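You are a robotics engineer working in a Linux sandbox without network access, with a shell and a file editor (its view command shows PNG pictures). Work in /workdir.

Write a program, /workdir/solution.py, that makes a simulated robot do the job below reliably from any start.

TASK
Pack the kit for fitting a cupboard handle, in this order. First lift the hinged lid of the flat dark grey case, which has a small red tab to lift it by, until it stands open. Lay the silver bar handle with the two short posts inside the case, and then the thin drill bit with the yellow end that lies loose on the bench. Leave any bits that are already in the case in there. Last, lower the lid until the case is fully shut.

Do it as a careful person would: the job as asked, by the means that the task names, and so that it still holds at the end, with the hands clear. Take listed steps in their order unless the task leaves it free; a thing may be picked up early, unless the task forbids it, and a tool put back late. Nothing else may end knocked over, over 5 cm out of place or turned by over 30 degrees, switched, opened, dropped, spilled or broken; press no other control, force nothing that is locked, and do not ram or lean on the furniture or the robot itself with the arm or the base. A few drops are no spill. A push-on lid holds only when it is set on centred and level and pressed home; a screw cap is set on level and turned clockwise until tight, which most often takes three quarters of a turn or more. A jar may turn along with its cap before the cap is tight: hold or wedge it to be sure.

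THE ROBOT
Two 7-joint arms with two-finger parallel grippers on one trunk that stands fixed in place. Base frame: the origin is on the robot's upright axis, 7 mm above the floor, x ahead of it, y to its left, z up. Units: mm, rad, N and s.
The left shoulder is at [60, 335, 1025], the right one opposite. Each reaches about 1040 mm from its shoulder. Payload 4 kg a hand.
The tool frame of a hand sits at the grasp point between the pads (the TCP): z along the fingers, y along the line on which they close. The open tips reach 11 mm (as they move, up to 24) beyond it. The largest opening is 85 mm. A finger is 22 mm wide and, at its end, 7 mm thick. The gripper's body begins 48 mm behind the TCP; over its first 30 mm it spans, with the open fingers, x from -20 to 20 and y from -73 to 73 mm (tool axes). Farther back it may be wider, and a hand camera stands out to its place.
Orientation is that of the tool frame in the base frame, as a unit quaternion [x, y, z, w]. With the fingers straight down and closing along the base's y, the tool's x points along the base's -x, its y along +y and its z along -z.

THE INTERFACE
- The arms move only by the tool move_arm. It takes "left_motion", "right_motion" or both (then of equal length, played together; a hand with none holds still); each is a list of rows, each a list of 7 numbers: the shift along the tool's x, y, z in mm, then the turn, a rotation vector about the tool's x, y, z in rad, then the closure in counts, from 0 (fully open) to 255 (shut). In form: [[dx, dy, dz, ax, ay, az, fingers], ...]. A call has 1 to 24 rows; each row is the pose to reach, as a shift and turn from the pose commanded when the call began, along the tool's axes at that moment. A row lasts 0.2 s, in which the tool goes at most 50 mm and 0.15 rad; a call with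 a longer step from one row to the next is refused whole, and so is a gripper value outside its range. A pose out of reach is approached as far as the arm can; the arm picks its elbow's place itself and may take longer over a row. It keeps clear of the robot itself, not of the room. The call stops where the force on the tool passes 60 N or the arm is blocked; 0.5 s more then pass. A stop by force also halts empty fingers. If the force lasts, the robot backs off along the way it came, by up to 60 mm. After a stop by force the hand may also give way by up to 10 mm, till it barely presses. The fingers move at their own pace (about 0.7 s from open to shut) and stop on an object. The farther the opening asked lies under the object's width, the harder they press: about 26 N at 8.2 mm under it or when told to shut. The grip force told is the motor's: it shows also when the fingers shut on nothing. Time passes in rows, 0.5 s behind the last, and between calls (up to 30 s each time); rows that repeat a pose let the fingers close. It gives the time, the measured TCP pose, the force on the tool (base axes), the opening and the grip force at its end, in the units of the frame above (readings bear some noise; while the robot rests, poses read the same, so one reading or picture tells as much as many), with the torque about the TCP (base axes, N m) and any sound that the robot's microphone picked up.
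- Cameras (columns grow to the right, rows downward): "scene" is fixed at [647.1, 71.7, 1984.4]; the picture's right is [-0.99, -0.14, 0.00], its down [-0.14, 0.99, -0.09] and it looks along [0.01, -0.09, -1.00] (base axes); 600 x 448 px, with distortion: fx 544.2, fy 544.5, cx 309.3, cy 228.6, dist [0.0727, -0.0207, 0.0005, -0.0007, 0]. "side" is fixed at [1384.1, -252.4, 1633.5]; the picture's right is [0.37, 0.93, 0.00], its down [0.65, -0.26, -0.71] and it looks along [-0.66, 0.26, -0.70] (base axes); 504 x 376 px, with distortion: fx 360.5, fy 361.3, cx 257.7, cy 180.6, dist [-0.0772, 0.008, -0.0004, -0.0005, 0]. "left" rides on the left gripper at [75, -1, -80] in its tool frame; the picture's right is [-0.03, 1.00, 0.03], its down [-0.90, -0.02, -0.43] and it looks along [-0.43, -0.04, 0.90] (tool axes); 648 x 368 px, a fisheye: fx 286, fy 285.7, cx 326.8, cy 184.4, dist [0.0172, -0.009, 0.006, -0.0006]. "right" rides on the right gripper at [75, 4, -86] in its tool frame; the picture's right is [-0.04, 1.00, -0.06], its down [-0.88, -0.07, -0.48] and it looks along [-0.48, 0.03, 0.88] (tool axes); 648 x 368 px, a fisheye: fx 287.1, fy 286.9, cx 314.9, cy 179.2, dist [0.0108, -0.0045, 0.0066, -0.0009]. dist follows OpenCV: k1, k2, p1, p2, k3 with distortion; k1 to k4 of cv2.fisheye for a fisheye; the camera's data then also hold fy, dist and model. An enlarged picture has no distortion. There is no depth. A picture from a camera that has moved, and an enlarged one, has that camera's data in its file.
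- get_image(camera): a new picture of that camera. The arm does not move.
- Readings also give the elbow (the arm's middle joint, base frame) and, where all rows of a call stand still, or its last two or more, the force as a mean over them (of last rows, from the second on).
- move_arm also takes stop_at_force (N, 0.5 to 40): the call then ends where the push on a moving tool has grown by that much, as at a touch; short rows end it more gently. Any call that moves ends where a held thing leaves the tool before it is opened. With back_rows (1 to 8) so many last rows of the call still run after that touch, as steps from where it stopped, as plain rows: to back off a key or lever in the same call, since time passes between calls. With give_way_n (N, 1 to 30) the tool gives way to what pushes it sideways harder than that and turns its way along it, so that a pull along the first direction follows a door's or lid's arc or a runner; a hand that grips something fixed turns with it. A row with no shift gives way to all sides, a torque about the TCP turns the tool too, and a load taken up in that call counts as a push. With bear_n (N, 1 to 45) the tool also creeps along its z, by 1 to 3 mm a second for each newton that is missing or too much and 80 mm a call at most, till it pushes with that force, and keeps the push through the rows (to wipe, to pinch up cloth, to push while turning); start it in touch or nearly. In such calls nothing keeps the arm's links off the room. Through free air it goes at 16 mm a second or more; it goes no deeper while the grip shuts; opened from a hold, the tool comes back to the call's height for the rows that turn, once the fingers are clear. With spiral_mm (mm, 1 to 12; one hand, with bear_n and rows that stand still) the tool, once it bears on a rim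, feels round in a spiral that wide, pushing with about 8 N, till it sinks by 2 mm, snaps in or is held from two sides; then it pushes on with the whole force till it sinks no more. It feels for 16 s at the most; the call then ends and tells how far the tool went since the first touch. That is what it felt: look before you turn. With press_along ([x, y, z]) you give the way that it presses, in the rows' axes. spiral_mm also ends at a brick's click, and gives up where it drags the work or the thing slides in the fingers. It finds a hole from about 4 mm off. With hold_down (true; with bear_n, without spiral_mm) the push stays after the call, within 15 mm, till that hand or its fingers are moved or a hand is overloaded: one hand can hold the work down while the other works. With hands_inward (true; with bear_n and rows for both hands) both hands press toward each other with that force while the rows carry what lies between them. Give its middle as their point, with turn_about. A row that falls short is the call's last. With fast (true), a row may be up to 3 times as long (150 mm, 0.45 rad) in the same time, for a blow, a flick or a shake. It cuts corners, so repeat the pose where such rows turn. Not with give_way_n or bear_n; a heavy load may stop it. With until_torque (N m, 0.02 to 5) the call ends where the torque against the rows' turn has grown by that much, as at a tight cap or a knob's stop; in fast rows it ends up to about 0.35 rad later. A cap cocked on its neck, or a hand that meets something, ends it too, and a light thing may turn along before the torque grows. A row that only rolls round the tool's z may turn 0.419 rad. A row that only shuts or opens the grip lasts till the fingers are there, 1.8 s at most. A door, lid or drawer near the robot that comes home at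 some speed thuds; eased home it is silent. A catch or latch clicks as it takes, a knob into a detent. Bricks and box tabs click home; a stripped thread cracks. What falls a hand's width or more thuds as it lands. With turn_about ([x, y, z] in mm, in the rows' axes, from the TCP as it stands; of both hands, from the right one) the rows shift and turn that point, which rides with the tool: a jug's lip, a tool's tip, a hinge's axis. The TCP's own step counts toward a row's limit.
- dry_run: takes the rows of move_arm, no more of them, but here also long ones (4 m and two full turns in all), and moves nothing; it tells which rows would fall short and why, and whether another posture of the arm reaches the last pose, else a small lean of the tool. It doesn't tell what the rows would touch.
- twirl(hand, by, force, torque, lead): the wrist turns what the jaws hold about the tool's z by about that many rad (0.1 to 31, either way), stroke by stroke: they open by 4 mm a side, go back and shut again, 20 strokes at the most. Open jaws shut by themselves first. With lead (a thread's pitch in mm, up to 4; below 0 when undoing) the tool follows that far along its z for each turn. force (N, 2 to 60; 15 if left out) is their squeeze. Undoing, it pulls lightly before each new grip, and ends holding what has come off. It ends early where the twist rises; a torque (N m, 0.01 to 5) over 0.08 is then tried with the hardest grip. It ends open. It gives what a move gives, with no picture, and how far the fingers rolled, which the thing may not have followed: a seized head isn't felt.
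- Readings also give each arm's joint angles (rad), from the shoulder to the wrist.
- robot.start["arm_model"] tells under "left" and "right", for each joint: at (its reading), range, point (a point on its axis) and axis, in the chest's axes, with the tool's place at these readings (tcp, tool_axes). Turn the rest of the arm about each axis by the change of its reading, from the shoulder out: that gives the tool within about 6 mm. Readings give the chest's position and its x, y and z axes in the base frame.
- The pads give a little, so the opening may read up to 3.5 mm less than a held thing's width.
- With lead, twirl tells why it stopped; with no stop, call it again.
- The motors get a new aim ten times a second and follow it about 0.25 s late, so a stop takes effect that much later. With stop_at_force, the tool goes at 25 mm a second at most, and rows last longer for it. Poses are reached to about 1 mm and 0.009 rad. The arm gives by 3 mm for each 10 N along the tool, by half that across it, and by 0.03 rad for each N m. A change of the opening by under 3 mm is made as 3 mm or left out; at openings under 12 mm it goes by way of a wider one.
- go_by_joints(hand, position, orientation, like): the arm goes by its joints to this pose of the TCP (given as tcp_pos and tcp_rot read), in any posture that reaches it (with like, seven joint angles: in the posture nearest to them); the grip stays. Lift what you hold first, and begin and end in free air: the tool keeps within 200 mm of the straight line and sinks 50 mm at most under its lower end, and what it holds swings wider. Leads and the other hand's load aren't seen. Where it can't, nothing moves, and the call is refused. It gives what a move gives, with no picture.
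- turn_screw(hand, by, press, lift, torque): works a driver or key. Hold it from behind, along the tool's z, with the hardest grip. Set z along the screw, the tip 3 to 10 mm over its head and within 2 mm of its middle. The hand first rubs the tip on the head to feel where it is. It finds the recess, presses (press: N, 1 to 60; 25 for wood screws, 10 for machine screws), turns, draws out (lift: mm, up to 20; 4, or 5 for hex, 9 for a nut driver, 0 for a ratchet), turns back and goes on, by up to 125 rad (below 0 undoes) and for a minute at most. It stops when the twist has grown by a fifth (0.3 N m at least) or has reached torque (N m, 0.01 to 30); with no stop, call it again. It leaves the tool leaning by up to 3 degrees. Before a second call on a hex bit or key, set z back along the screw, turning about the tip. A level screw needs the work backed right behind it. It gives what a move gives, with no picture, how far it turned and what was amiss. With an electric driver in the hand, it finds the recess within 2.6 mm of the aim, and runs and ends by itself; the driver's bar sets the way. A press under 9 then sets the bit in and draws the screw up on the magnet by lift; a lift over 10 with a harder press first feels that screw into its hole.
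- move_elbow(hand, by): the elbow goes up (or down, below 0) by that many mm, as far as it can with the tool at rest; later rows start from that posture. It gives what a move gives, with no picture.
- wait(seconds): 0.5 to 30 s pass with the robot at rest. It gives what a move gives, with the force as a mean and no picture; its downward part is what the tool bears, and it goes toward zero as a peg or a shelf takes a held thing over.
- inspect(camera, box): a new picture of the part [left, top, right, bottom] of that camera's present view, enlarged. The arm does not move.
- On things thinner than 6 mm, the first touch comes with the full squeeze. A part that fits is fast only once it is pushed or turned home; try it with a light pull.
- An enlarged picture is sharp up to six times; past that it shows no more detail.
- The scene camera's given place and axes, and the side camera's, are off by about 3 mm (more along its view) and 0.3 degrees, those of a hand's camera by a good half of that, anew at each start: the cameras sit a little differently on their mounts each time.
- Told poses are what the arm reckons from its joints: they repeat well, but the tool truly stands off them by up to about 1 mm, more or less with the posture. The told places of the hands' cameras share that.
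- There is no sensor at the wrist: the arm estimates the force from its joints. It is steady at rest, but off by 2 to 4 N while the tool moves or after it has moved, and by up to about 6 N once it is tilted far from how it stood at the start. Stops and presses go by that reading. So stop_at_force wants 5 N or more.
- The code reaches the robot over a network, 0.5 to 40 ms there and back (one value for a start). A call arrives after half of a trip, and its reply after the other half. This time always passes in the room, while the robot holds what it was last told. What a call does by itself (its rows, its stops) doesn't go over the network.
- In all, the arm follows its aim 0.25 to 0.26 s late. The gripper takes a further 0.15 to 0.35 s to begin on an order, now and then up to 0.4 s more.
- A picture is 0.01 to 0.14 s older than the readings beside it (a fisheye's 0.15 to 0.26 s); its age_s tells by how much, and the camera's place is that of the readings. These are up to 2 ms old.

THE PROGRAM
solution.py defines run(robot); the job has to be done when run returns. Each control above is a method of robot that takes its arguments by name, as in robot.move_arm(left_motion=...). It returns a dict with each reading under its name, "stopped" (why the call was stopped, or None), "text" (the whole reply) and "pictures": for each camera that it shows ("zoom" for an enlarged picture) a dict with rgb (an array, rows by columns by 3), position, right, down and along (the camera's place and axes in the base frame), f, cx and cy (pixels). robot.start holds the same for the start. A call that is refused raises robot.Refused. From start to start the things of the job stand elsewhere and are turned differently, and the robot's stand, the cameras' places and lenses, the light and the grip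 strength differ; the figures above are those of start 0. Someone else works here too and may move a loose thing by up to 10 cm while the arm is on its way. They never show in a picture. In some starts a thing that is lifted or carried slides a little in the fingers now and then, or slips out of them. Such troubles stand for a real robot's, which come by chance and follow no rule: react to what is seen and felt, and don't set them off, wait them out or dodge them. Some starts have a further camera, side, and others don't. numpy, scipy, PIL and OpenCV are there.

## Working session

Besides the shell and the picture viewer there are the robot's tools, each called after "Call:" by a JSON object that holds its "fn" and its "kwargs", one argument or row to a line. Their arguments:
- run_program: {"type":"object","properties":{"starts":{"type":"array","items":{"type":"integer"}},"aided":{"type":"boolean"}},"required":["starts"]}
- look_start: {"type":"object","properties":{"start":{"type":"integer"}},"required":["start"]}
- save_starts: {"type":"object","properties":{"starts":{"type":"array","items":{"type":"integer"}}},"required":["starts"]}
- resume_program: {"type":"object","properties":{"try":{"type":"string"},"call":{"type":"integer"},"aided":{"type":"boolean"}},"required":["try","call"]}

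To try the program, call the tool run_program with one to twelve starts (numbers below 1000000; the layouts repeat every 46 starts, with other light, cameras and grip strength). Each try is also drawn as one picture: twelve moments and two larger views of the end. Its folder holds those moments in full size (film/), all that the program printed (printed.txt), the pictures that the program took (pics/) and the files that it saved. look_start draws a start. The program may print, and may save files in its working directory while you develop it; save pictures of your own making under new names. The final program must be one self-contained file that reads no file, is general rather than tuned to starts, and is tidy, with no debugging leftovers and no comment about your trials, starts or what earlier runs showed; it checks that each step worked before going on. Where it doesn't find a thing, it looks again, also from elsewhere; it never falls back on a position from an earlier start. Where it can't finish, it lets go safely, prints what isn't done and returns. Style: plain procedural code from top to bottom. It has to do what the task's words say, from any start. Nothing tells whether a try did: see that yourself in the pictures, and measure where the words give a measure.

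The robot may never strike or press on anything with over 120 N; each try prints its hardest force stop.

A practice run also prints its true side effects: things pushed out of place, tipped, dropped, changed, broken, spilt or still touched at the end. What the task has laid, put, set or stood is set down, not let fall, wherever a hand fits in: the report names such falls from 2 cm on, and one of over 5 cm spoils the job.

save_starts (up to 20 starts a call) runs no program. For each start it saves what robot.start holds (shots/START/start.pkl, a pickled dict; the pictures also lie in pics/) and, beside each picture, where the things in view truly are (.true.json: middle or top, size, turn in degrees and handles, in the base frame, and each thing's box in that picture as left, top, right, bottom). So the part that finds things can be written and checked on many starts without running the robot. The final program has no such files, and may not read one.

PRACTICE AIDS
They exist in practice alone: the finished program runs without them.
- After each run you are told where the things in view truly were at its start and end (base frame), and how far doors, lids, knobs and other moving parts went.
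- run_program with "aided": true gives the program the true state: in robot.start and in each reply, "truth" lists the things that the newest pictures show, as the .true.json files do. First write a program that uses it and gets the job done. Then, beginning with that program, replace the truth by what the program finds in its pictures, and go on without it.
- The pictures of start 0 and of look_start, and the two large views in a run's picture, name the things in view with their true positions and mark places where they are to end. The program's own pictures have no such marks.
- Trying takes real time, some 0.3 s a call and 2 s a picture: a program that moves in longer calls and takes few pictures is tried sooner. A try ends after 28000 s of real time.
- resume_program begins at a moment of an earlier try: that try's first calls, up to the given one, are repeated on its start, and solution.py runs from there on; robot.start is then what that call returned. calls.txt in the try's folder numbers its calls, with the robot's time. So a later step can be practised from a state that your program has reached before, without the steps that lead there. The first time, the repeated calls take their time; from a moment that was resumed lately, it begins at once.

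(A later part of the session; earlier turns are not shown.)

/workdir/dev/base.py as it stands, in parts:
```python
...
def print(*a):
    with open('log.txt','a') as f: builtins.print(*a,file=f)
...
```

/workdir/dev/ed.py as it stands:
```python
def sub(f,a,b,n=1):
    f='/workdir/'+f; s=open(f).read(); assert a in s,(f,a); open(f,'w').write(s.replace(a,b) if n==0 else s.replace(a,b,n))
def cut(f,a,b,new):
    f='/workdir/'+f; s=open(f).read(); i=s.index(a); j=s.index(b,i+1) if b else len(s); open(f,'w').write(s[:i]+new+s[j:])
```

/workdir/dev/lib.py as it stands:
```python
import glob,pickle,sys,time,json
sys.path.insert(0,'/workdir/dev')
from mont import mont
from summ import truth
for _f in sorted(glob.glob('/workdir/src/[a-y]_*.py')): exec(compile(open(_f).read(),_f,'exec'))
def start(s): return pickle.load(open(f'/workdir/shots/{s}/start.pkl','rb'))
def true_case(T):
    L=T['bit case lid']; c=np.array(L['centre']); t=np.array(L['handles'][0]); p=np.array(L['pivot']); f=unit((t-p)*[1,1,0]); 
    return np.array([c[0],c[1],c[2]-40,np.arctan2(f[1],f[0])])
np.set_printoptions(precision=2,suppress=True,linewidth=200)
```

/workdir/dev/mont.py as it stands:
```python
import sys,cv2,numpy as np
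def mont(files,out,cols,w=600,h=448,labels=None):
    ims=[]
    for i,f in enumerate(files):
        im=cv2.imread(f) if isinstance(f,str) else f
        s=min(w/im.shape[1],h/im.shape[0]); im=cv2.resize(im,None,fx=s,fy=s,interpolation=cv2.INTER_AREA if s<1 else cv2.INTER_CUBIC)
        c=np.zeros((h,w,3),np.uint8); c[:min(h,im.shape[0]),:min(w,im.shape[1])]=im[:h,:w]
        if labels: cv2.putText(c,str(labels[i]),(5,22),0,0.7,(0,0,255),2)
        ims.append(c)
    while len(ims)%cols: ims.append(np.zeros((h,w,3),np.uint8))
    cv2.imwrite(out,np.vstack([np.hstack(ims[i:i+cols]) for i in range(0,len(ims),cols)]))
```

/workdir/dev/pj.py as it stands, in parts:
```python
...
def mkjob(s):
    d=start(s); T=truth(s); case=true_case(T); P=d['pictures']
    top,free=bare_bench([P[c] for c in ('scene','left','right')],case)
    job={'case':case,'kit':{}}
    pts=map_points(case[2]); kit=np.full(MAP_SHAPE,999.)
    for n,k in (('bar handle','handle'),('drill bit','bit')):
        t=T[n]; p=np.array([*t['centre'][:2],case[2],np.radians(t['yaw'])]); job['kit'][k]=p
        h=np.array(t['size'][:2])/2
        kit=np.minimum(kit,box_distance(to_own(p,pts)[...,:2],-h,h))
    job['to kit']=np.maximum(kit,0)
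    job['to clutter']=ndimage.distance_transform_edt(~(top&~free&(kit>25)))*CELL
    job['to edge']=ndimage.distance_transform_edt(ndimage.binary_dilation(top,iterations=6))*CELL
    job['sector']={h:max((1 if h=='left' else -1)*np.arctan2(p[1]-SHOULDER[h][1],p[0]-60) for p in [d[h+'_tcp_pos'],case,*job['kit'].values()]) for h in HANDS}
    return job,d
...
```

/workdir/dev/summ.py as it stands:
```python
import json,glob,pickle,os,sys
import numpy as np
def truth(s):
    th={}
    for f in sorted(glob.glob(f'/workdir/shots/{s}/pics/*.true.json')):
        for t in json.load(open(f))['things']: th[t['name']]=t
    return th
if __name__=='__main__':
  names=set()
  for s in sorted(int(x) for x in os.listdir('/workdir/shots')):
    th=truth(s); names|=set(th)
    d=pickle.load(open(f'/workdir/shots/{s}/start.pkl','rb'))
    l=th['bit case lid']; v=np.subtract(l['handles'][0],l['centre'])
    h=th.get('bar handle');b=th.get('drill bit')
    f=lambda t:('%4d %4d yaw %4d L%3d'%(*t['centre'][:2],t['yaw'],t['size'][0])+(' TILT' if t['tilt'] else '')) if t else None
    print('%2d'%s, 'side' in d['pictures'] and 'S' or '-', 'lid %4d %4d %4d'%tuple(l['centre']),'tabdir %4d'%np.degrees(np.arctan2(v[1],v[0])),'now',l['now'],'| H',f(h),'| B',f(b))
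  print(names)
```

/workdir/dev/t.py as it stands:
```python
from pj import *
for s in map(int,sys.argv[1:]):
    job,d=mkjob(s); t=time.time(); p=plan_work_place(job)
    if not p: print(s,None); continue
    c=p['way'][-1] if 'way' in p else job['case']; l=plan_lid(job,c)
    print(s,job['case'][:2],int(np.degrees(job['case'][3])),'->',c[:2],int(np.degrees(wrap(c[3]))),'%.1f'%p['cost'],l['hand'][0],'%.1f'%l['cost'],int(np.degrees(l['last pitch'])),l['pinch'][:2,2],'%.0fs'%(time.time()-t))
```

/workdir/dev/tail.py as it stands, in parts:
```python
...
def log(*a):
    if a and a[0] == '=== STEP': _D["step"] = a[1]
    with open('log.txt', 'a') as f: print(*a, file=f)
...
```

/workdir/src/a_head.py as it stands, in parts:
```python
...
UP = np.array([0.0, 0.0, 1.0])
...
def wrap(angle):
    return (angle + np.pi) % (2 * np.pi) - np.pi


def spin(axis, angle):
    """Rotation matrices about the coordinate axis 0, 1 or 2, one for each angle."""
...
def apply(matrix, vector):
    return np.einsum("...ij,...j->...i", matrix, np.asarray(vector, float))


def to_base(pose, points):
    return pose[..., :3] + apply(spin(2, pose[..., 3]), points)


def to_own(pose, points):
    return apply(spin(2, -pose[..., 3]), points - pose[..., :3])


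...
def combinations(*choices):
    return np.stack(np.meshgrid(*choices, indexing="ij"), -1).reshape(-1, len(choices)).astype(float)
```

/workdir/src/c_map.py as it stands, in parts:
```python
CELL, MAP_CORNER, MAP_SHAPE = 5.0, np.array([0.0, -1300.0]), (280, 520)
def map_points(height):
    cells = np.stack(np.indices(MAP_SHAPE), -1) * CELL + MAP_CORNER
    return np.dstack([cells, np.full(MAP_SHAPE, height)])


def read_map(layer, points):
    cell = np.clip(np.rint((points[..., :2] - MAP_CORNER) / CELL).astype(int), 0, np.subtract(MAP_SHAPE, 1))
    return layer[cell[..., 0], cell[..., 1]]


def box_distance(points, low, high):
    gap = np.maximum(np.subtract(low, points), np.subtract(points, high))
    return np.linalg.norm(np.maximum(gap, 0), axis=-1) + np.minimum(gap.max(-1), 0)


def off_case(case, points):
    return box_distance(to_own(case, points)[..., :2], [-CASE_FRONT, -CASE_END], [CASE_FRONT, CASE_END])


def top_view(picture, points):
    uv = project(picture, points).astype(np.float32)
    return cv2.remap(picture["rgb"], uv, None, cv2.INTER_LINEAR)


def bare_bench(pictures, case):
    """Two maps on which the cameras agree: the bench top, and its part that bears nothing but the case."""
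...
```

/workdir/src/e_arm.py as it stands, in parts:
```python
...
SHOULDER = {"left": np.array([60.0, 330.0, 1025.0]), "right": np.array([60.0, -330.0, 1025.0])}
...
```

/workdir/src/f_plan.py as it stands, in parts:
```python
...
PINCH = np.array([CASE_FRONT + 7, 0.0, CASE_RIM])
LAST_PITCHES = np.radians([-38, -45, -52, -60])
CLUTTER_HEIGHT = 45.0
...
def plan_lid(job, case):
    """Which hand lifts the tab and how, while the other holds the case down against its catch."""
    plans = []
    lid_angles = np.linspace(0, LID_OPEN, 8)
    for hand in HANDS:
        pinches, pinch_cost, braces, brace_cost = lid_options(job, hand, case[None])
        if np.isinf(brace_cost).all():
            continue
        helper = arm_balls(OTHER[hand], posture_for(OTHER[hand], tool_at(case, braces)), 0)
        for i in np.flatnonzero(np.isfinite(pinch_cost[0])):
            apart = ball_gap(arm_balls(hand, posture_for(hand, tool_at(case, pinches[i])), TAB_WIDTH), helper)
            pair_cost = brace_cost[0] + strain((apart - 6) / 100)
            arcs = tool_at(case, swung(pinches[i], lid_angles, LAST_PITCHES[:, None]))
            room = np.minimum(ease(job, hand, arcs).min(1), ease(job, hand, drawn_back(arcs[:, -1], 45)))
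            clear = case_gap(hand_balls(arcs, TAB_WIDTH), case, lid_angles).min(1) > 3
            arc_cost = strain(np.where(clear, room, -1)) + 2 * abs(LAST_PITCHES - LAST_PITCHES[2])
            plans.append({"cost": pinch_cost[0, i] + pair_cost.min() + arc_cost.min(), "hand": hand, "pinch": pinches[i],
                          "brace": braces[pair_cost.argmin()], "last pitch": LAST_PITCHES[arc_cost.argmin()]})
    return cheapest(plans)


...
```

View /workdir/dev/m0.png

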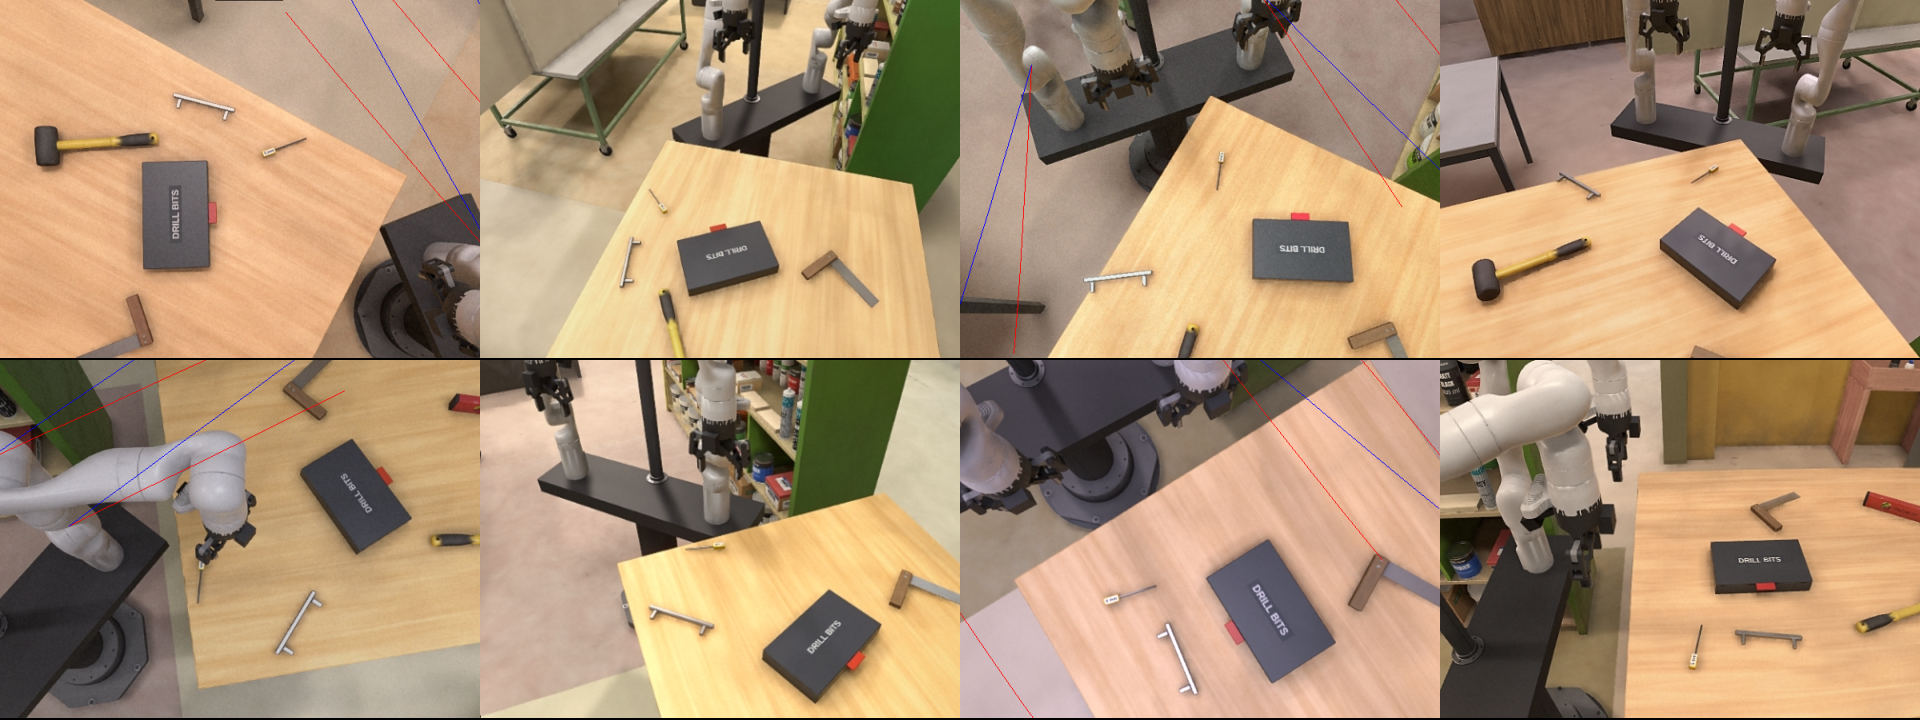

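```bash
cd /workdir/dev && python3 - <<'E'
from ed import *
sub('src/f_plan.py','[-38, -45, -52, -60]','[-23, -28, -34, -42]')
sub('src/f_plan.py','2 * abs(LAST_PITCHES - LAST_PITCHES[2])','10 * (LAST_PITCHES - LAST_PITCHES[-1])**2')
sub('dev/pj.py',"for p in [d[h+'_tcp_pos'],case,","for p in [d[h+'_tcp_pos'],pts[top][np.linalg.norm(pts[top]-SHOULDER[h],axis=1).argmin()],case,")
E
(python3 t.py $(seq 0 22) > /tmp/a.txt &  python3 t.py $(seq 23 45) > /tmp/b.txt; wait; cat /tmp/a.txt /tmp/b.txt | sed 's/  */ /g')
```

```text
0 [854. 122.] -141 -> [638. 122.] -93 13.1 l 1.1 -34 [0.57 0. ] 5s
1 [698. 96.] 0 -> [602. 168.] -72 2.8 l 0.5 -42 [0.57 0. ] 3s
2 [770. 91.] -68 -> [770. 91.] -68 3.3 l 2.7 -42 [0.57 0. ] 5s
3 [673. 110.] 141 -> [625. 62.] 93 10.2 r 0.4 -42 [0.57 0. ] 1s
4 [747. 216.] -87 -> [627. 168.] -99 3.7 l 1.5 -42 [0.57 0. ] 4s
5 [806. 60.] -178 -> [638. 12.] 73 3.7 r 0.8 -42 [0.57 0. ] 6s
6 [647. 54.] -21 -> [671. 78.] -81 2.8 l 0.8 -34 [0.57 0. ] 2s
7 [577. 354.] 115 -> [601. 210.] -100 5.0 l 1.6 -34 [0.57 0. ] 2s
8 [658. 216.] 43 -> [586. 216.] -100 4.4 l 1.5 -34 [0.57 0. ] 2s
9 [589. 168.] 24 -> [589. 96.] 72 10.3 r 0.6 -42 [0.57 0. ] 1s
10 [716. 255.] 163 -> [620. 111.] 79 3.9 r 1.3 -34 [0.57 0. ] 4s
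11 [900. 217.] -177 -> [588. 169.] -93 13.1 l 1.6 -34 [0.57 0. ] 5s
12 [857. 186.] -20 -> [689. 138.] -80 12.4 l 1.3 -34 [0.57 0. ] 5s
13 [856. -9.] 171 -> [640. 111.] -92 4.5 l 1.2 -34 [0.57 0. ] 5s
14 None
15 [718. 166.] -110 -> [646. 190.] -86 2.6 l 0.5 -42 [0.57 0. ] 2s
16 [770. 127.] -113 -> [674. 127.] -89 4.0 l 1.9 -34 [0.57 0. ] 5s
17 [619. 82.] -104 -> [619. 82.] -104 1.5 l 1.5 -42 [0.57 0. ] 1s
18 [734. 269.] -66 -> [662. 221.] -78 3.6 l 1.4 -34 [0.57 0. ] 4s
19 [780. 218.] -169 -> [612. 146.] -97 3.8 l 1.4 -34 [0.57 0. ] 6s
20 [600. 361.] 10 -> [672. 241.] -85 3.9 l 1.3 -34 [0.57 0. ] 4s
21 [657. 136.] 9 -> [633. 112.] -98 4.2 l 1.8 -34 [0.57 0. ] 2s
22 [779. 170.] -174 -> [635. 122.] -90 3.7 l 1.1 -34 [0.57 0. ] 5s
23 [756. 226.] 157 -> [588. 154.] 73 3.4 r 0.9 -42 [0.57 0. ] 4s
24 [ 663. -699.] 159 -> [ 471. -459.] 75 4.5 r 1.3 -34 [0.57 0. ] 4s
25 [543. 354.] -178 -> [663. 306.] -82 11.7 l 1.2 -34 [0.57 0. ] 3s
26 [551. 269.] 89 -> [575. 53.] 65 11.5 r 1.3 -42 [0.57 0. ] 1s
27 None
28 [771. 306.] 77 -> [627. 162.] 89 12.4 r 1.3 -42 [0.71 0. ] 2s
29 [664. 275.] -158 -> [568. 179.] -98 4.1 l 1.5 -42 [0.57 0. ] 5s
30 [755. 169.] 156 -> [635. -71.] 96 4.2 r 1.5 -34 [0.57 0. ] 3s
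31 [847. 133.] 14 -> [631. 85.] 74 4.9 r 1.1 -42 [0.57 0. ] 6s
32 [735. 94.] -100 -> [639. 118.] -88 2.7 l 0.7 -42 [0.57 0. ] 2s
33 [778. 185.] -165 -> [658. 161.] -93 4.0 l 1.5 -34 [0.57 0. ] 4s
34 [815. 216.] 42 -> [599. 120.] 78 5.3 r 1.7 -42 [0.42 0. ] 5s
35 [847. 276.] -169 -> [607. 204.] -97 4.6 l 1.7 -34 [0.57 0. ] 5s
36 [630. 143.] 77 -> [582. 47.] 65 2.4 r 0.8 -42 [0.57 0. ] 1s
37 [597. -21.] 117 -> [621. -69.] 93 2.5 r 0.9 -34 [0.57 0. ] 2s
38 [775. 171.] 66 -> [631. 171.] -77 6.6 l 1.7 -34 [0.57 0. ] 2s
39 [540. 408.] -105 -> [540. 216.] -93 3.6 l 0.8 -34 [0.57 0. ] 5s
40 None
41 [733. 97.] 0 -> [613. 25.] -72 4.1 l 1.5 -34 [0.57 0. ] 4s
42 [822. 1.] -39 -> [654. 73.] -75 5.3 l 1.0 -34 [0.57 0. ] 6s
43 None
44 [592. 284.] -81 -> [592. 212.] -93 3.4 l 1.8 -34 [0.57 0. ] 4s
45 [602. 388.] -154 -> [650. 172.] -82 3.8 l 0.7 -42 [0.57 0. ] 2s
```

```bash
cd /workdir/dev && cat > ../src/d_things.py <<'E'


# The handle's own x runs along its bar, with the posts toward +y; the bit's runs from its head along its shank.
THINGS = {
    "handle": {"width": 12.0, "boxes": [([-85, -6], [0, 6]), ([0, -6], [85, 6]), ([-71, 6], [-61, 32]), ([61, 6], [71, 32])]},
    "bit": {"width": 16.0, "boxes": [([-17, -8], [17, 8]), ([17, -2.5], [60, 2.5]), ([60, -2.5], [103, 2.5])]},
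}
FINE_CELL = 2.0


def off_parts(name, points):
    return np.array([box_distance(points[..., :2], low, high) for low, high in THINGS[name]["boxes"]])


def footprint(name):
    """Points that cover a thing at its largest."""
    points = combinations(np.arange(-102, 103, 6), np.arange(-36, 37, 6), [0])
    return 1.1 * points[off_parts(name, points).min(0) <= 0]


def kit_distance(job, but=None):
    """A map of the distance to the things that are still to be packed."""
    distances = [off_parts(name, to_own(pose, map_points(0))).min(0) for name, pose in job["kit"].items() if name != but]
    return np.min([np.full(MAP_SHAPE, 1000.0), *distances], 0).clip(0)


def standing_out(picture, frame, half_size):
    """Two fine maps round a pose, from 0 to 1: what differs from its wider surroundings, and what is yellow."""
    x, y = (np.arange(-half, half + 1, FINE_CELL / 2) for half in half_size)
    view = top_view(picture, to_base(frame, combinations(x, y, [0])).reshape(len(x), -1, 3))
    view = cv2.GaussianBlur(view, (0, 0), 0.7)[::2, ::2].copy()
    near, wide = (np.log(layer + 25.0) for layer in (view, cv2.medianBlur(view, 25)))
    red, green, blue = np.moveaxis(near - wide, -1, 0)
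    difference = np.linalg.norm([green / 0.3, (red - green) / 0.14, (red - blue) / 0.3], axis=0)
    yellow = near[..., 1] - near[..., 2] - abs(near[..., 0] - near[..., 1] - 0.2)
    return np.tanh(difference**2), np.clip(np.minimum(4 * (green - blue), 4 * yellow - 1.2), 0, 1)


def thing_pattern(name):
    """Points on and round a thing, and for each of its parts the weights that compare the two."""
    points = combinations(np.arange(-120, 121, FINE_CELL), np.arange(-24, 49, FINE_CELL), [0])
    away = off_parts(name, points)
    nearest = away == away.min(0)
    inside, outside = nearest & (away < -1), nearest & (away > 3.5) & (away < 12)
    weights = inside / inside.sum(1, keepdims=True) - outside / outside.sum(1, keepdims=True)
    return points[weights.any(0)], weights[:, weights.any(0)]


def find_thing(picture, name, near, radius):
    """The pose of a thing that lies within this radius of a point and at its height, and how well it matches."""
    half = FINE_CELL * (radius // FINE_CELL) + 120
    shows, yellow = standing_out(picture, np.r_[near[:3] + THINGS[name]["width"] / 2 * UP, 0], (half, half))
    points, weights = thing_pattern(name)
    best, best_yaw = np.zeros((2,) + shows.shape)
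    for yaw in np.radians(np.arange(0, 360, 4)):
        kernel = np.zeros((129, 129), np.float32)
        cells = np.rint(apply(spin(2, yaw), points) / FINE_CELL).astype(int) + 64
        np.add.at(kernel, (cells[:, 0], cells[:, 1]), weights.mean(0))
        score = cv2.filter2D(shows.astype(np.float32), -1, cv2.GaussianBlur(kernel, (0, 0), 0.6))
        best, best_yaw = np.maximum(score, best), np.where(score > best, yaw, best_yaw)
    cells = np.argwhere(best == ndimage.maximum_filter(best, 9))
    cells = cells[np.linalg.norm(cells * FINE_CELL - half, axis=1) < radius]
    random = np.random.default_rng(0)
    found = []
    for cell in sorted(cells, key=lambda cell: -best[tuple(cell)])[:6]:
        guess = np.r_[cell * FINE_CELL, 0, best_yaw[tuple(cell)], 1]
        for spread in (3, 2, 1, 0.5, 0):
            tries = guess + random.normal(size=(100, 5)) * spread * [1, 1, 0, 0.01, 0.015]
            spots = to_base(tries[:, None], points * tries[:, None, 4:].clip(0.9, 1.1))
            spots = np.moveaxis(spots[..., :2], -1, 0) / FINE_CELL
            parts = ndimage.map_coordinates(shows, spots, order=1) @ weights.T
            guess = tries[np.argsort(-parts.sum(1))[:6]].mean(0)
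        head = ndimage.map_coordinates(yellow, spots[:, 0, off_parts(name, points)[0] < 6], order=1)
        found.append(((parts[0].mean() + parts[0].min()) / 2, guess[:4] + np.r_[near[:3] - [half, half, 0], 0], parts[0], guess[4], np.percentile(head, 90)))
    return sorted(found, key=lambda f: -f[0])
E
cat > v1.py <<'E'
from lib import *
def tpose(T,name):
    if name=='handle':
        t=T['bar handle']; p=np.array([*t['centre'][:2],t['foot_top_z'][0],np.radians(t['yaw'])]); p[:3]=to_base(p,[0,-(t['size'][1]-t['size'][2])/2,0]); return p
    t=T['drill bit']; p=np.array([*t['centre'][:2],t['foot_top_z'][0],np.radians(t['yaw'])]); p[:3]=to_base(p,[-43,0,0]); return p
if __name__=='__main__':
  cam=sys.argv[1]
  for s in map(int,sys.argv[2:]):
    d=start(s); T=truth(s); c=true_case(T); out=''; t=time.time()
    for n in THINGS:
        F=find_thing(d['pictures'][cam],n,c,650); tp=tpose(T,n)
        ok=[f for f in F if np.linalg.norm((f[1]-tp)[:2])<14 and abs(wrap(f[1][3]-tp[3]))<0.15]; bad=[f for f in F if not any(f is o for o in ok)]
        out+=' | %s true %s false %.2f'%(n[0],'%.2f y%.1f s%.2f e%.0f'%(ok[0][0],ok[0][4],ok[0][3],np.linalg.norm((ok[0][1]-tp)[:2])) if ok else 'MISS',bad[0][0])+' y%.1f d%.0f'%(bad[0][4],np.linalg.norm((bad[0][1]-tp)[:2]))+(' <<<<' if not ok or ok[0][0]<bad[0][0]+0.05 else '')
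    print(s,out,'%.0fs'%(time.time()-t))
E
(python3 v1.py scene $(seq 0 2 22) > /tmp/a.txt &  python3 v1.py scene $(seq 24 2 45) > /tmp/b.txt; wait; cat /tmp/a.txt /tmp/b.txt | sed 's/  */ /g')
```

```text
0 | h true 0.84 y0.0 s0.95 e5 false 0.42 y0.0 d864 | b true 0.78 y0.2 s1.01 e5 false 0.79 y0.1 d483 <<<< 6s
2 | h true 0.76 y0.0 s0.97 e5 false 0.37 y0.0 d406 | b true 0.77 y0.5 s1.03 e5 false 0.77 y0.0 d292 <<<< 6s
4 | h true 0.84 y0.0 s0.94 e11 false 0.50 y0.0 d442 | b true 0.75 y0.0 s0.99 e10 false 0.76 y0.0 d261 <<<< 6s
6 | h true 0.72 y0.0 s1.00 e7 false 0.46 y0.0 d586 | b true 0.79 y0.2 s0.99 e3 false 0.86 y0.0 d583 <<<< 6s
8 | h true 0.83 y0.0 s0.95 e5 false 0.52 y0.0 d235 | b true 0.78 y0.2 s1.05 e7 false 0.73 y0.0 d177 <<<< 6s
10 | h true 0.85 y0.0 s0.92 e4 false 0.56 y0.0 d576 | b true 0.81 y0.4 s1.02 e3 false 0.81 y0.0 d384 <<<< 6s
12 | h true 0.85 y0.0 s0.92 e7 false 0.33 y0.0 d711 | b true 0.84 y0.0 s1.02 e8 false 0.79 y0.0 d272 <<<< 6s
14 | h true 0.66 y0.0 s0.91 e5 false 0.35 y0.8 d233 | b true MISS false 0.81 y0.0 d397 <<<< 6s
16 | h true MISS false 0.81 y0.0 d14 <<<< | b true MISS false 0.81 y0.0 d14 <<<< 6s
18 | h true 0.81 y0.0 s0.92 e3 false 0.47 y0.1 d410 | b true 0.81 y0.0 s0.98 e4 false 0.78 y0.0 d114 <<<< 6s
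20 | h true 0.84 y0.0 s1.02 e6 false 0.44 y0.0 d737 | b true 0.75 y0.1 s0.99 e6 false 0.76 y0.0 d196 <<<< 6s
22 | h true 0.91 y0.0 s1.02 e9 false 0.50 y0.0 d562 | b true 0.83 y0.1 s0.96 e9 false 0.81 y0.0 d125 <<<< 5s
24 | h true 0.87 y0.0 s0.94 e7 false 0.42 y0.0 d676 | b true 0.84 y0.2 s1.01 e8 false 0.76 y0.0 d182 6s
26 | h true 0.91 y0.0 s1.01 e2 false 0.39 y0.0 d782 | b true 0.87 y0.2 s0.97 e3 false 0.80 y0.0 d301 6s
28 | h true 0.69 y0.0 s0.90 e4 false 0.37 y0.0 d913 | b true 0.59 y0.1 s0.95 e5 false 0.72 y0.0 d137 <<<< 6s
30 | h true 0.82 y0.0 s1.06 e6 false 0.35 y0.1 d779 | b true 0.83 y0.1 s1.01 e6 false 0.78 y0.0 d437 6s
32 | h true 0.84 y0.0 s1.03 e5 false 0.49 y0.0 d490 | b true 0.86 y0.0 s0.97 e3 false 0.85 y0.0 d188 <<<< 6s
34 | h true 0.91 y0.0 s1.02 e6 false 0.45 y0.0 d556 | b true 0.83 y0.0 s0.99 e5 false 0.78 y0.0 d213 6s
36 | h true 0.83 y0.0 s1.02 e2 false 0.50 y0.0 d518 | b true 0.85 y0.9 s1.04 e2 false 0.80 y0.0 d173 6s
38 | h true 0.58 y0.0 s1.01 e4 false 0.70 y0.0 d579 <<<< | b true 0.69 y0.1 s1.02 e2 false 0.77 y0.0 d430 <<<< 6s
40 | h true 0.86 y0.0 s1.05 e3 false 0.51 y0.0 d601 | b true 0.68 y0.0 s0.99 e3 false 0.86 y0.0 d391 <<<< 6s
42 | h true 0.89 y0.0 s1.06 e1 false 0.46 y0.9 d358 | b true MISS false 0.75 y0.0 d170 <<<< 6s
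44 | h true 0.89 y0.0 s1.01 e2 false 0.39 y0.1 d464 | b true 0.82 y0.1 s1.01 e2 false 0.79 y0.0 d302 <<<< 6s
```

```bash
cd /workdir/dev && cat > t2.py <<'E'
from v1 import *
ims=[]
for s in (0,4,14,16,28,38,40,42):
    d=start(s); T=truth(s)
    for n in THINGS:
        tp=tpose(T,n); tp[2]+=7; 
        if n=='bit': tp[:3]=to_base(tp,[43,0,0])
        x,y=np.arange(-130,131,1.),np.arange(-60,61,1.)
        v=top_view(d['pictures']['scene'],to_base(tp,combinations(x,y,[0])).reshape(len(x),-1,3))
        a,b=standing_out(d['pictures']['scene'],tp,(130,60))
        a=cv2.resize((np.dstack([a,a,a])*255).astype(np.uint8),v.shape[1::-1])
        ims.append(np.hstack([v[...,::-1],a]).transpose(1,0,2).copy())
mont(ims,'m0.png',4,340,315)
E
python3 t2.py
```

```text
(no output)
```

View /workdir/dev/m0.png

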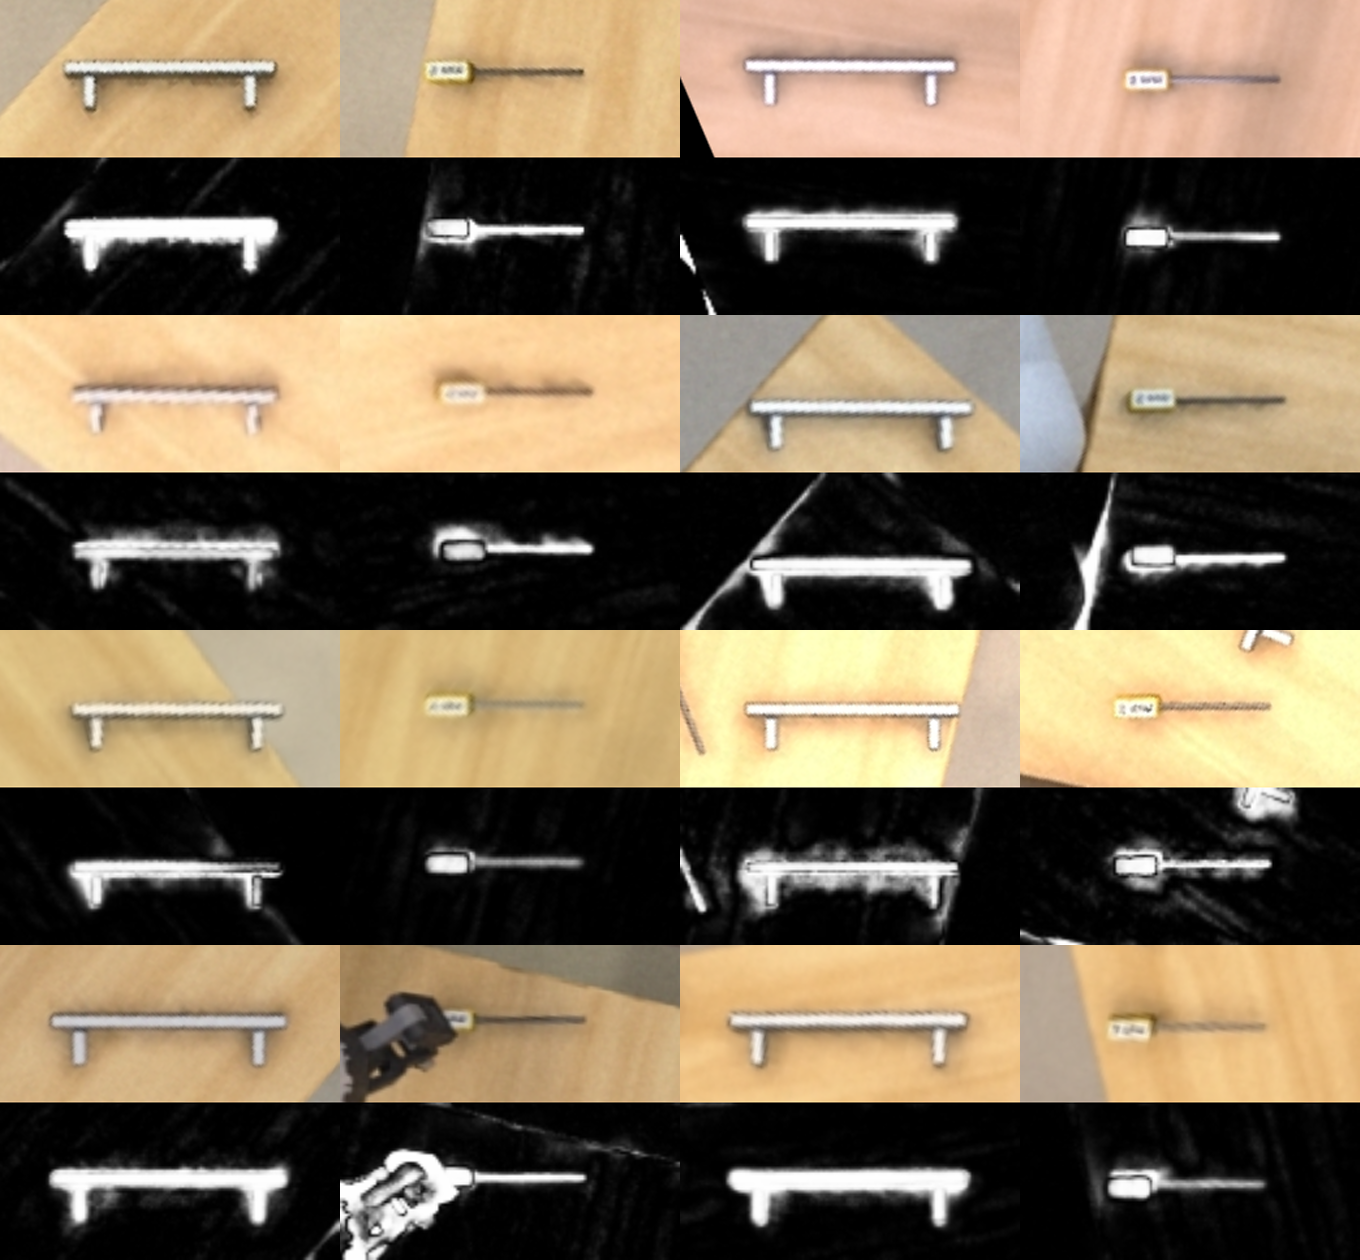

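```bash
cd /workdir/dev && python3 - <<'E'
from ed import *
cut('src/d_things.py','def standing_out',None,'''def standing_out(picture, frame, half_size):
    """Two fine maps round a pose: how much each cell differs from its wider surroundings, and how yellow it is."""
    x, y = (np.arange(-half, half + 1, FINE_CELL / 2) for half in half_size)
    view = top_view(picture, to_base(frame, combinations(x, y, [0])).reshape(len(x), -1, 3))
    view = cv2.GaussianBlur(view, (0, 0), 0.7)[::2, ::2].copy()
    near, wide = (np.log(layer + np.float32(25)) for layer in (view, cv2.medianBlur(view, 25)))
    red, green, blue = np.moveaxis(near - wide, -1, 0)
    difference = np.linalg.norm([green / 0.3, (red - green) / 0.14, (red - blue) / 0.3], axis=0)
    yellow = np.minimum(green - 0.7 * red - 0.3 * blue, (near[..., 0] - near[..., 2]) / 2)
    return np.tanh(ndimage.grey_closing(difference, 2) / 1.5), yellow


def thing_pattern(name):
    """Points on and round a thing, and weights that set each part against its flanks and each end against its beyond."""
    points = combinations(np.arange(-126, 127, FINE_CELL), np.arange(-24, 49, FINE_CELL), [0])
    away = off_parts(name, points)
    nearest = away == away.min(0)
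    inside, outside = list(nearest & (away < 0)), list(nearest & (away > 3) & (away < 12))
    on_axis = abs(points[:, 1]) < 3
    for end in (-1, 1):
        inside.append(on_axis & (away.min(0) < 0) & (end * points[:, 0] > 0))
        outside.append(on_axis & (away.min(0) > 3) & (away.min(0) < 20) & (end * points[:, 0] > 0))
    weights = np.array([inside, outside])
    used = weights.any((0, 1))
    return points[used], weights[..., used] / weights.sum(-1, keepdims=True)


def likely_places(shows, name):
    """Maps of how well a thing's pattern fits at each cell, and of the yaw at which it does."""
    points, (inside, outside) = thing_pattern(name)
    best, best_yaw = np.zeros((2,) + shows.shape)
    for yaw in np.radians(np.arange(0, 360, 4)):
        kernel = np.zeros((129, 129), np.float32)
        cells = np.rint(apply(spin(2, yaw), points) / FINE_CELL).astype(int) + 64
        np.add.at(kernel, (cells[:, 0], cells[:, 1]), (inside - 1.5 * outside).mean(0))
        score = cv2.filter2D(shows, -1, cv2.GaussianBlur(kernel, (0, 0), 0.6))
        best, best_yaw = np.maximum(score, best), np.where(score > best, yaw, best_yaw)
    return best, best_yaw


def find_thing(picture, name, near, radius):
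    """The pose of a thing that lies within this radius of a point and at its height, and how well it matches."""
    half = FINE_CELL * (radius // FINE_CELL) + 130
    shows, yellow = standing_out(picture, np.r_[near[:3] + THINGS[name]["width"] / 2 * UP, 0], (half, half))
    score, yaws = likely_places(shows, name)
    cells = np.argwhere(score == ndimage.maximum_filter(score, 9))
    cells = cells[np.linalg.norm(cells * FINE_CELL - half, axis=1) < radius]
    points, weights = thing_pattern(name)
    random = np.random.default_rng(0)
    found = []
    for cell in sorted(map(tuple, cells), key=lambda cell: -score[cell])[:6]:
        guess = np.r_[np.multiply(cell, FINE_CELL), 0, yaws[cell], 1]
        for spread in (3, 2, 1, 0.5, 0):
            tries = guess + random.normal(size=(100, 5)) * spread * [1, 1, 0, 0.01, 0.015]
            spots = to_base(tries[:, None], points * tries[:, None, 4:].clip(0.9, 1.1))
            spots = np.moveaxis(spots[..., :2], -1, 0) / FINE_CELL
            inside, outside = weights @ ndimage.map_coordinates(shows, spots, order=1).T
            contrast = (inside - outside) / (inside + outside + 0.1)
            guess = tries[np.argsort(-contrast.sum(0))[:6]].mean(0)
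        head = ndimage.map_coordinates(yellow, spots[:, 0, off_parts(name, points)[0] < 6], order=1)
        found.append(((contrast.mean() + contrast.min()) / 2, guess[:4] + np.r_[near[:3] - [half, half, 0], 0], contrast[:,0], guess[4], np.percentile(head, 90)))
    return sorted(found, key=lambda f: -f[0])
''')
sub('dev/v1.py','y%.1f','y%.2f',0); sub('dev/v1.py','<14','<20')
E
(python3 v1.py scene $(seq 0 2 22) > /tmp/a.txt &  python3 v1.py scene $(seq 24 2 45) > /tmp/b.txt; wait; cat /tmp/a.txt /tmp/b.txt | sed 's/  */ /g')
```

```text
0 | h true 0.53 y0.02 s0.96 e5 false 0.38 y0.01 d630 | b true 0.58 y0.07 s1.04 e7 false 0.55 y0.01 d618 <<<< 6s
2 | h true 0.52 y0.01 s1.01 e5 false 0.46 y0.01 d299 | b true 0.60 y0.02 s1.11 e7 false 0.42 y0.00 d86 6s
4 | h true 0.59 y0.02 s0.98 e11 false 0.51 y0.00 d442 | b true 0.60 y0.05 s1.10 e10 false 0.49 y0.01 d97 6s
6 | h true 0.46 y0.02 s1.06 e5 false 0.50 y0.02 d586 <<<< | b true 0.61 y0.03 s1.09 e6 false 0.65 y0.02 d556 <<<< 6s
8 | h true 0.60 y-0.00 s0.98 e5 false 0.51 y0.02 d520 | b true 0.56 y0.04 s1.08 e9 false 0.51 y-0.03 d330 6s
10 | h true 0.59 y0.01 s0.95 e4 false 0.44 y-0.00 d444 | b true 0.59 y0.04 s1.07 e4 false 0.45 y0.02 d382 6s
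12 | h true 0.54 y0.03 s0.96 e6 false 0.44 y0.04 d333 | b true 0.60 y0.07 s1.12 e7 false 0.43 y0.01 d82 6s
14 | h true 0.45 y0.00 s0.96 e8 false 0.42 y0.06 d481 <<<< | b true 0.50 y0.02 s1.11 e4 false 0.52 y0.01 d610 <<<< 6s
16 | h true 0.45 y0.01 s1.03 e13 false 0.47 y0.01 d633 <<<< | b true 0.53 y0.05 s1.04 e14 false 0.44 y0.01 d99 6s
18 | h true 0.54 y0.01 s0.94 e4 false 0.49 y0.02 d409 <<<< | b true 0.58 y0.03 s1.06 e5 false 0.57 y0.00 d242 <<<< 6s
20 | h true 0.59 y0.01 s1.06 e8 false 0.40 y0.04 d581 | b true 0.59 y0.08 s1.05 e7 false 0.54 y-0.04 d394 6s
22 | h true 0.64 y0.02 s1.05 e9 false 0.48 y0.00 d562 | b true 0.57 y0.07 s1.04 e7 false 0.67 y0.00 d672 <<<< 5s
24 | h true 0.60 y0.05 s0.97 e7 false 0.38 y0.01 d682 | b true 0.62 y0.06 s1.09 e11 false 0.53 y0.01 d588 6s
26 | h true 0.57 y0.00 s1.01 e3 false 0.48 y0.01 d488 | b true 0.61 y0.04 s1.04 e6 false 0.62 y0.01 d573 <<<< 6s
28 | h true 0.57 y-0.00 s0.96 e4 false 0.43 y0.08 d323 | b true 0.56 y0.04 s1.06 e3 false 0.46 y0.00 d376 6s
30 | h true 0.54 y0.02 s1.09 e5 false 0.37 y0.02 d1035 | b true 0.63 y0.03 s1.06 e6 false 0.55 y0.00 d82 6s
32 | h true 0.58 y0.02 s1.06 e5 false 0.48 y0.00 d731 | b true 0.62 y0.04 s1.05 e5 false 0.53 y0.01 d91 6s
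34 | h true 0.64 y0.03 s1.04 e5 false 0.47 y0.01 d556 | b true 0.59 y0.03 s1.01 e5 false 0.52 y0.01 d89 6s
36 | h true 0.61 y0.01 s1.05 e2 false 0.31 y0.02 d641 | b true 0.63 y0.09 s1.12 e1 false 0.49 y0.00 d595 6s
38 | h true 0.38 y-0.00 s1.03 e5 false 0.51 y-0.00 d579 <<<< | b true MISS false 0.55 y0.01 d316 <<<< 6s
40 | h true 0.57 y0.01 s1.08 e2 false 0.48 y0.01 d601 | b true MISS false 0.52 y0.24 d886 <<<< 6s
42 | h true 0.62 y0.02 s1.10 e1 false 0.50 y0.01 d462 | b true 0.49 y0.04 s1.10 e2 false 0.56 y0.01 d629 <<<< 6s
44 | h true 0.64 y0.03 s1.03 e1 false 0.39 y0.01 d406 | b true 0.62 y0.05 s1.10 e2 false 0.53 y0.01 d469 6s
```

```bash
cd /workdir/dev && python3 - <<'E'
from ed import *
sub('src/d_things.py','np.tanh(ndimage.grey_closing(difference, 2) / 1.5)','np.tanh(ndimage.grey_closing(difference, 2)**2)')
sub('src/d_things.py','contrast = (inside - outside) / (inside + outside + 0.1)','contrast = inside - outside')
sub('src/d_things.py','def find_thing(picture, name, near, radius):','def find_thing(picture, name, near, radius, top):')
sub('src/d_things.py',"    points, weights = thing_pattern(name)\n    random","    cells = cells[read_map(top, cells * FINE_CELL - half + near[:2])]\n    points, weights = thing_pattern(name)\n    random")
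sub('dev/v1.py',"    for n in THINGS:\n","    top,free=bare_bench(list(d['pictures'].values())[:3],c); top=ndimage.binary_dilation(top,iterations=8)&(off_case(c,map_points(c[2]))>0)\n    for n in THINGS:\n")
sub('dev/v1.py',"c,650)","c,650,top)")
E
(python3 v1.py scene $(seq 0 1 22) > /tmp/a.txt &  python3 v1.py scene $(seq 23 1 45) > /tmp/b.txt; wait; cat /tmp/a.txt /tmp/b.txt | sed -e 's/  */ /g' -e 's/ s[01]\.[0-9]*//g' -e 's/true //g' -e 's/false/F/g')
```

```text
0 | h 0.83 y0.02 e5 F 0.39 y0.09 d326 | b 0.78 y0.07 e6 F 0.60 y0.01 d81 6s
1 | h 0.78 y0.01 e5 F 0.42 y0.01 d618 | b 0.71 y0.05 e5 F 0.63 y-0.01 d272 6s
2 | h 0.78 y0.01 e5 F 0.35 y0.02 d406 | b 0.77 y0.02 e5 F 0.58 y0.00 d84 6s
3 | h 0.76 y0.01 e1 F 0.41 y-0.00 d395 | b 0.76 y0.06 e0 F 0.60 y0.03 d520 6s
4 | h 0.81 y0.02 e11 F 0.50 y0.00 d442 | b 0.67 y0.05 e12 F 0.55 y0.00 d271 6s
5 | h 0.85 y0.03 e4 F 0.44 y0.01 d583 | b 0.79 y0.06 e6 F 0.62 y0.10 d603 6s
6 | h 0.73 y0.02 e5 F 0.44 y0.01 d586 | b 0.78 y0.03 e3 F 0.74 y0.01 d556 <<<< 6s
7 | h 0.72 y0.03 e8 F 0.42 y0.09 d672 | b 0.62 y0.03 e4 F 0.55 y0.03 d251 6s
8 | h 0.86 y-0.00 e5 F 0.48 y-0.00 d234 | b 0.77 y0.04 e6 F 0.68 y0.00 d231 6s
9 | h 0.84 y0.02 e8 F 0.39 y0.01 d595 | b 0.83 y0.07 e9 F 0.62 y0.02 d79 6s
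10 | h 0.86 y0.01 e4 F 0.52 y-0.00 d445 | b 0.83 y0.04 e5 F 0.60 y0.01 d86 6s
11 | h 0.89 y0.02 e5 F 0.55 y0.01 d553 | b 0.87 y0.07 e7 F 0.67 y0.01 d82 6s
12 | h 0.85 y0.03 e7 F 0.36 y0.04 d334 | b 0.84 y0.07 e7 F 0.63 y0.01 d81 6s
13 | h 0.71 y0.01 e6 F 0.29 y0.00 d581 | b 0.70 y0.04 e7 F 0.56 y-0.00 d89 6s
14 | h 0.67 y0.01 e6 F 0.45 y0.06 d296 | b 0.58 y0.02 e3 F 0.61 y0.01 d609 <<<< 6s
15 | h 0.83 y0.06 e8 F 0.63 y0.01 d530 | b 0.81 y0.05 e7 F 0.64 y0.01 d264 6s
16 | h 0.77 y0.01 e13 F 0.51 y0.01 d633 | b 0.79 y0.05 e13 F 0.63 y0.01 d97 6s
17 | h 0.85 y0.01 e7 F 0.48 y0.01 d443 | b 0.82 y0.04 e9 F 0.59 y0.01 d89 6s
18 | h 0.83 y0.01 e3 F 0.40 y0.02 d412 | b 0.75 y0.03 e3 F 0.56 y0.01 d116 6s
19 | h 0.88 y0.01 e2 F 0.49 y0.10 d515 | b 0.75 y0.06 e3 F 0.65 y0.02 d133 6s
20 | h 0.85 y0.01 e7 F 0.25 y0.04 d579 | b 0.67 y0.08 e7 F 0.55 y0.19 d408 6s
21 | h 0.83 y0.00 e3 F 0.22 y0.01 d216 | b 0.80 y0.03 e5 F 0.55 y0.00 d84 6s
22 | h 0.92 y0.02 e9 F 0.47 y0.00 d562 | b 0.80 y0.07 e7 F 0.78 y0.00 d659 <<<< 6s
23 | h 0.72 y0.02 e4 F 0.46 y0.09 d444 | b 0.78 y0.04 e6 F 0.58 y0.01 d81 6s
24 | h 0.85 y0.05 e7 F 0.40 y0.01 d237 | b 0.83 y0.06 e7 F 0.67 y0.00 d83 6s
25 | h 0.85 y0.02 e11 F 0.48 y0.01 d417 | b 0.76 y0.02 e13 F 0.58 y0.01 d90 6s
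26 | h 0.87 y0.00 e2 F 0.49 y0.01 d488 | b 0.83 y0.04 e3 F 0.71 y0.00 d573 6s
27 | h 0.86 y0.02 e7 F 0.37 y0.02 d414 | b 0.65 y0.03 e7 F 0.50 y0.03 d314 6s
28 | h 0.75 y-0.00 e4 F 0.47 y0.08 d323 | b 0.55 y0.03 e3 F 0.58 y0.00 d139 <<<< 6s
29 | h 0.88 y0.04 e12 F 0.49 y0.01 d409 | b 0.84 y0.07 e13 F 0.64 y0.01 d93 6s
30 | h 0.84 y0.02 e7 F 0.32 y0.01 d556 | b 0.83 y0.03 e6 F 0.62 y0.00 d80 6s
31 | h 0.87 y0.01 e3 F 0.31 y0.07 d492 | b 0.69 y0.02 e1 F 0.66 y0.02 d292 <<<< 6s
32 | h 0.86 y0.02 e4 F 0.49 y0.01 d412 | b 0.84 y0.04 e5 F 0.67 y0.00 d610 6s
33 | h 0.77 y0.00 e4 F 0.51 y0.04 d248 | b 0.77 y0.08 e5 F 0.58 y0.02 d507 6s
34 | h 0.90 y0.03 e6 F 0.44 y0.01 d556 | b 0.74 y0.03 e6 F 0.56 y0.01 d88 6s
35 | h 0.85 y0.03 e4 F 0.39 y0.01 d294 | b 0.71 y0.04 e2 F 0.63 y0.01 d175 6s
36 | h 0.88 y0.02 e3 F 0.32 y-0.00 d408 | b 0.87 y0.09 e2 F 0.64 y0.01 d87 6s
37 | h 0.76 y0.02 e6 F 0.28 y0.17 d377 | b 0.74 y0.06 e6 F 0.60 y0.00 d80 6s
38 | h 0.60 y-0.00 e2 F 0.60 y-0.00 d579 <<<< | b 0.70 y0.05 e4 F 0.68 y0.01 d315 <<<< 6s
39 | h 0.79 y0.01 e8 F 0.37 y0.17 d391 | b 0.70 y0.04 e12 F 0.60 y0.00 d84 6s
40 | h 0.85 y0.01 e2 F 0.47 y0.01 d601 | b 0.53 y0.05 e2 F 0.56 y0.01 d535 <<<< 6s
41 | h 0.86 y-0.00 e10 F 0.50 y0.01 d678 | b 0.77 y0.06 e9 F 0.54 y0.07 d795 6s
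42 | h 0.87 y0.02 e1 F 0.46 y0.10 d358 | b 0.59 y0.04 e2 F 0.57 y0.05 d468 <<<< 6s
43 | h 0.91 y0.06 e7 F 0.33 y0.04 d363 | b 0.83 y0.03 e7 F 0.64 y0.01 d84 6s
44 | h 0.90 y0.03 e1 F 0.31 y0.01 d459 | b 0.83 y0.06 e3 F 0.64 y0.00 d86 6s
45 | h 0.81 y0.02 e1 F 0.47 y0.01 d608 | b 0.80 y0.04 e1 F 0.61 y0.01 d81 6s
```

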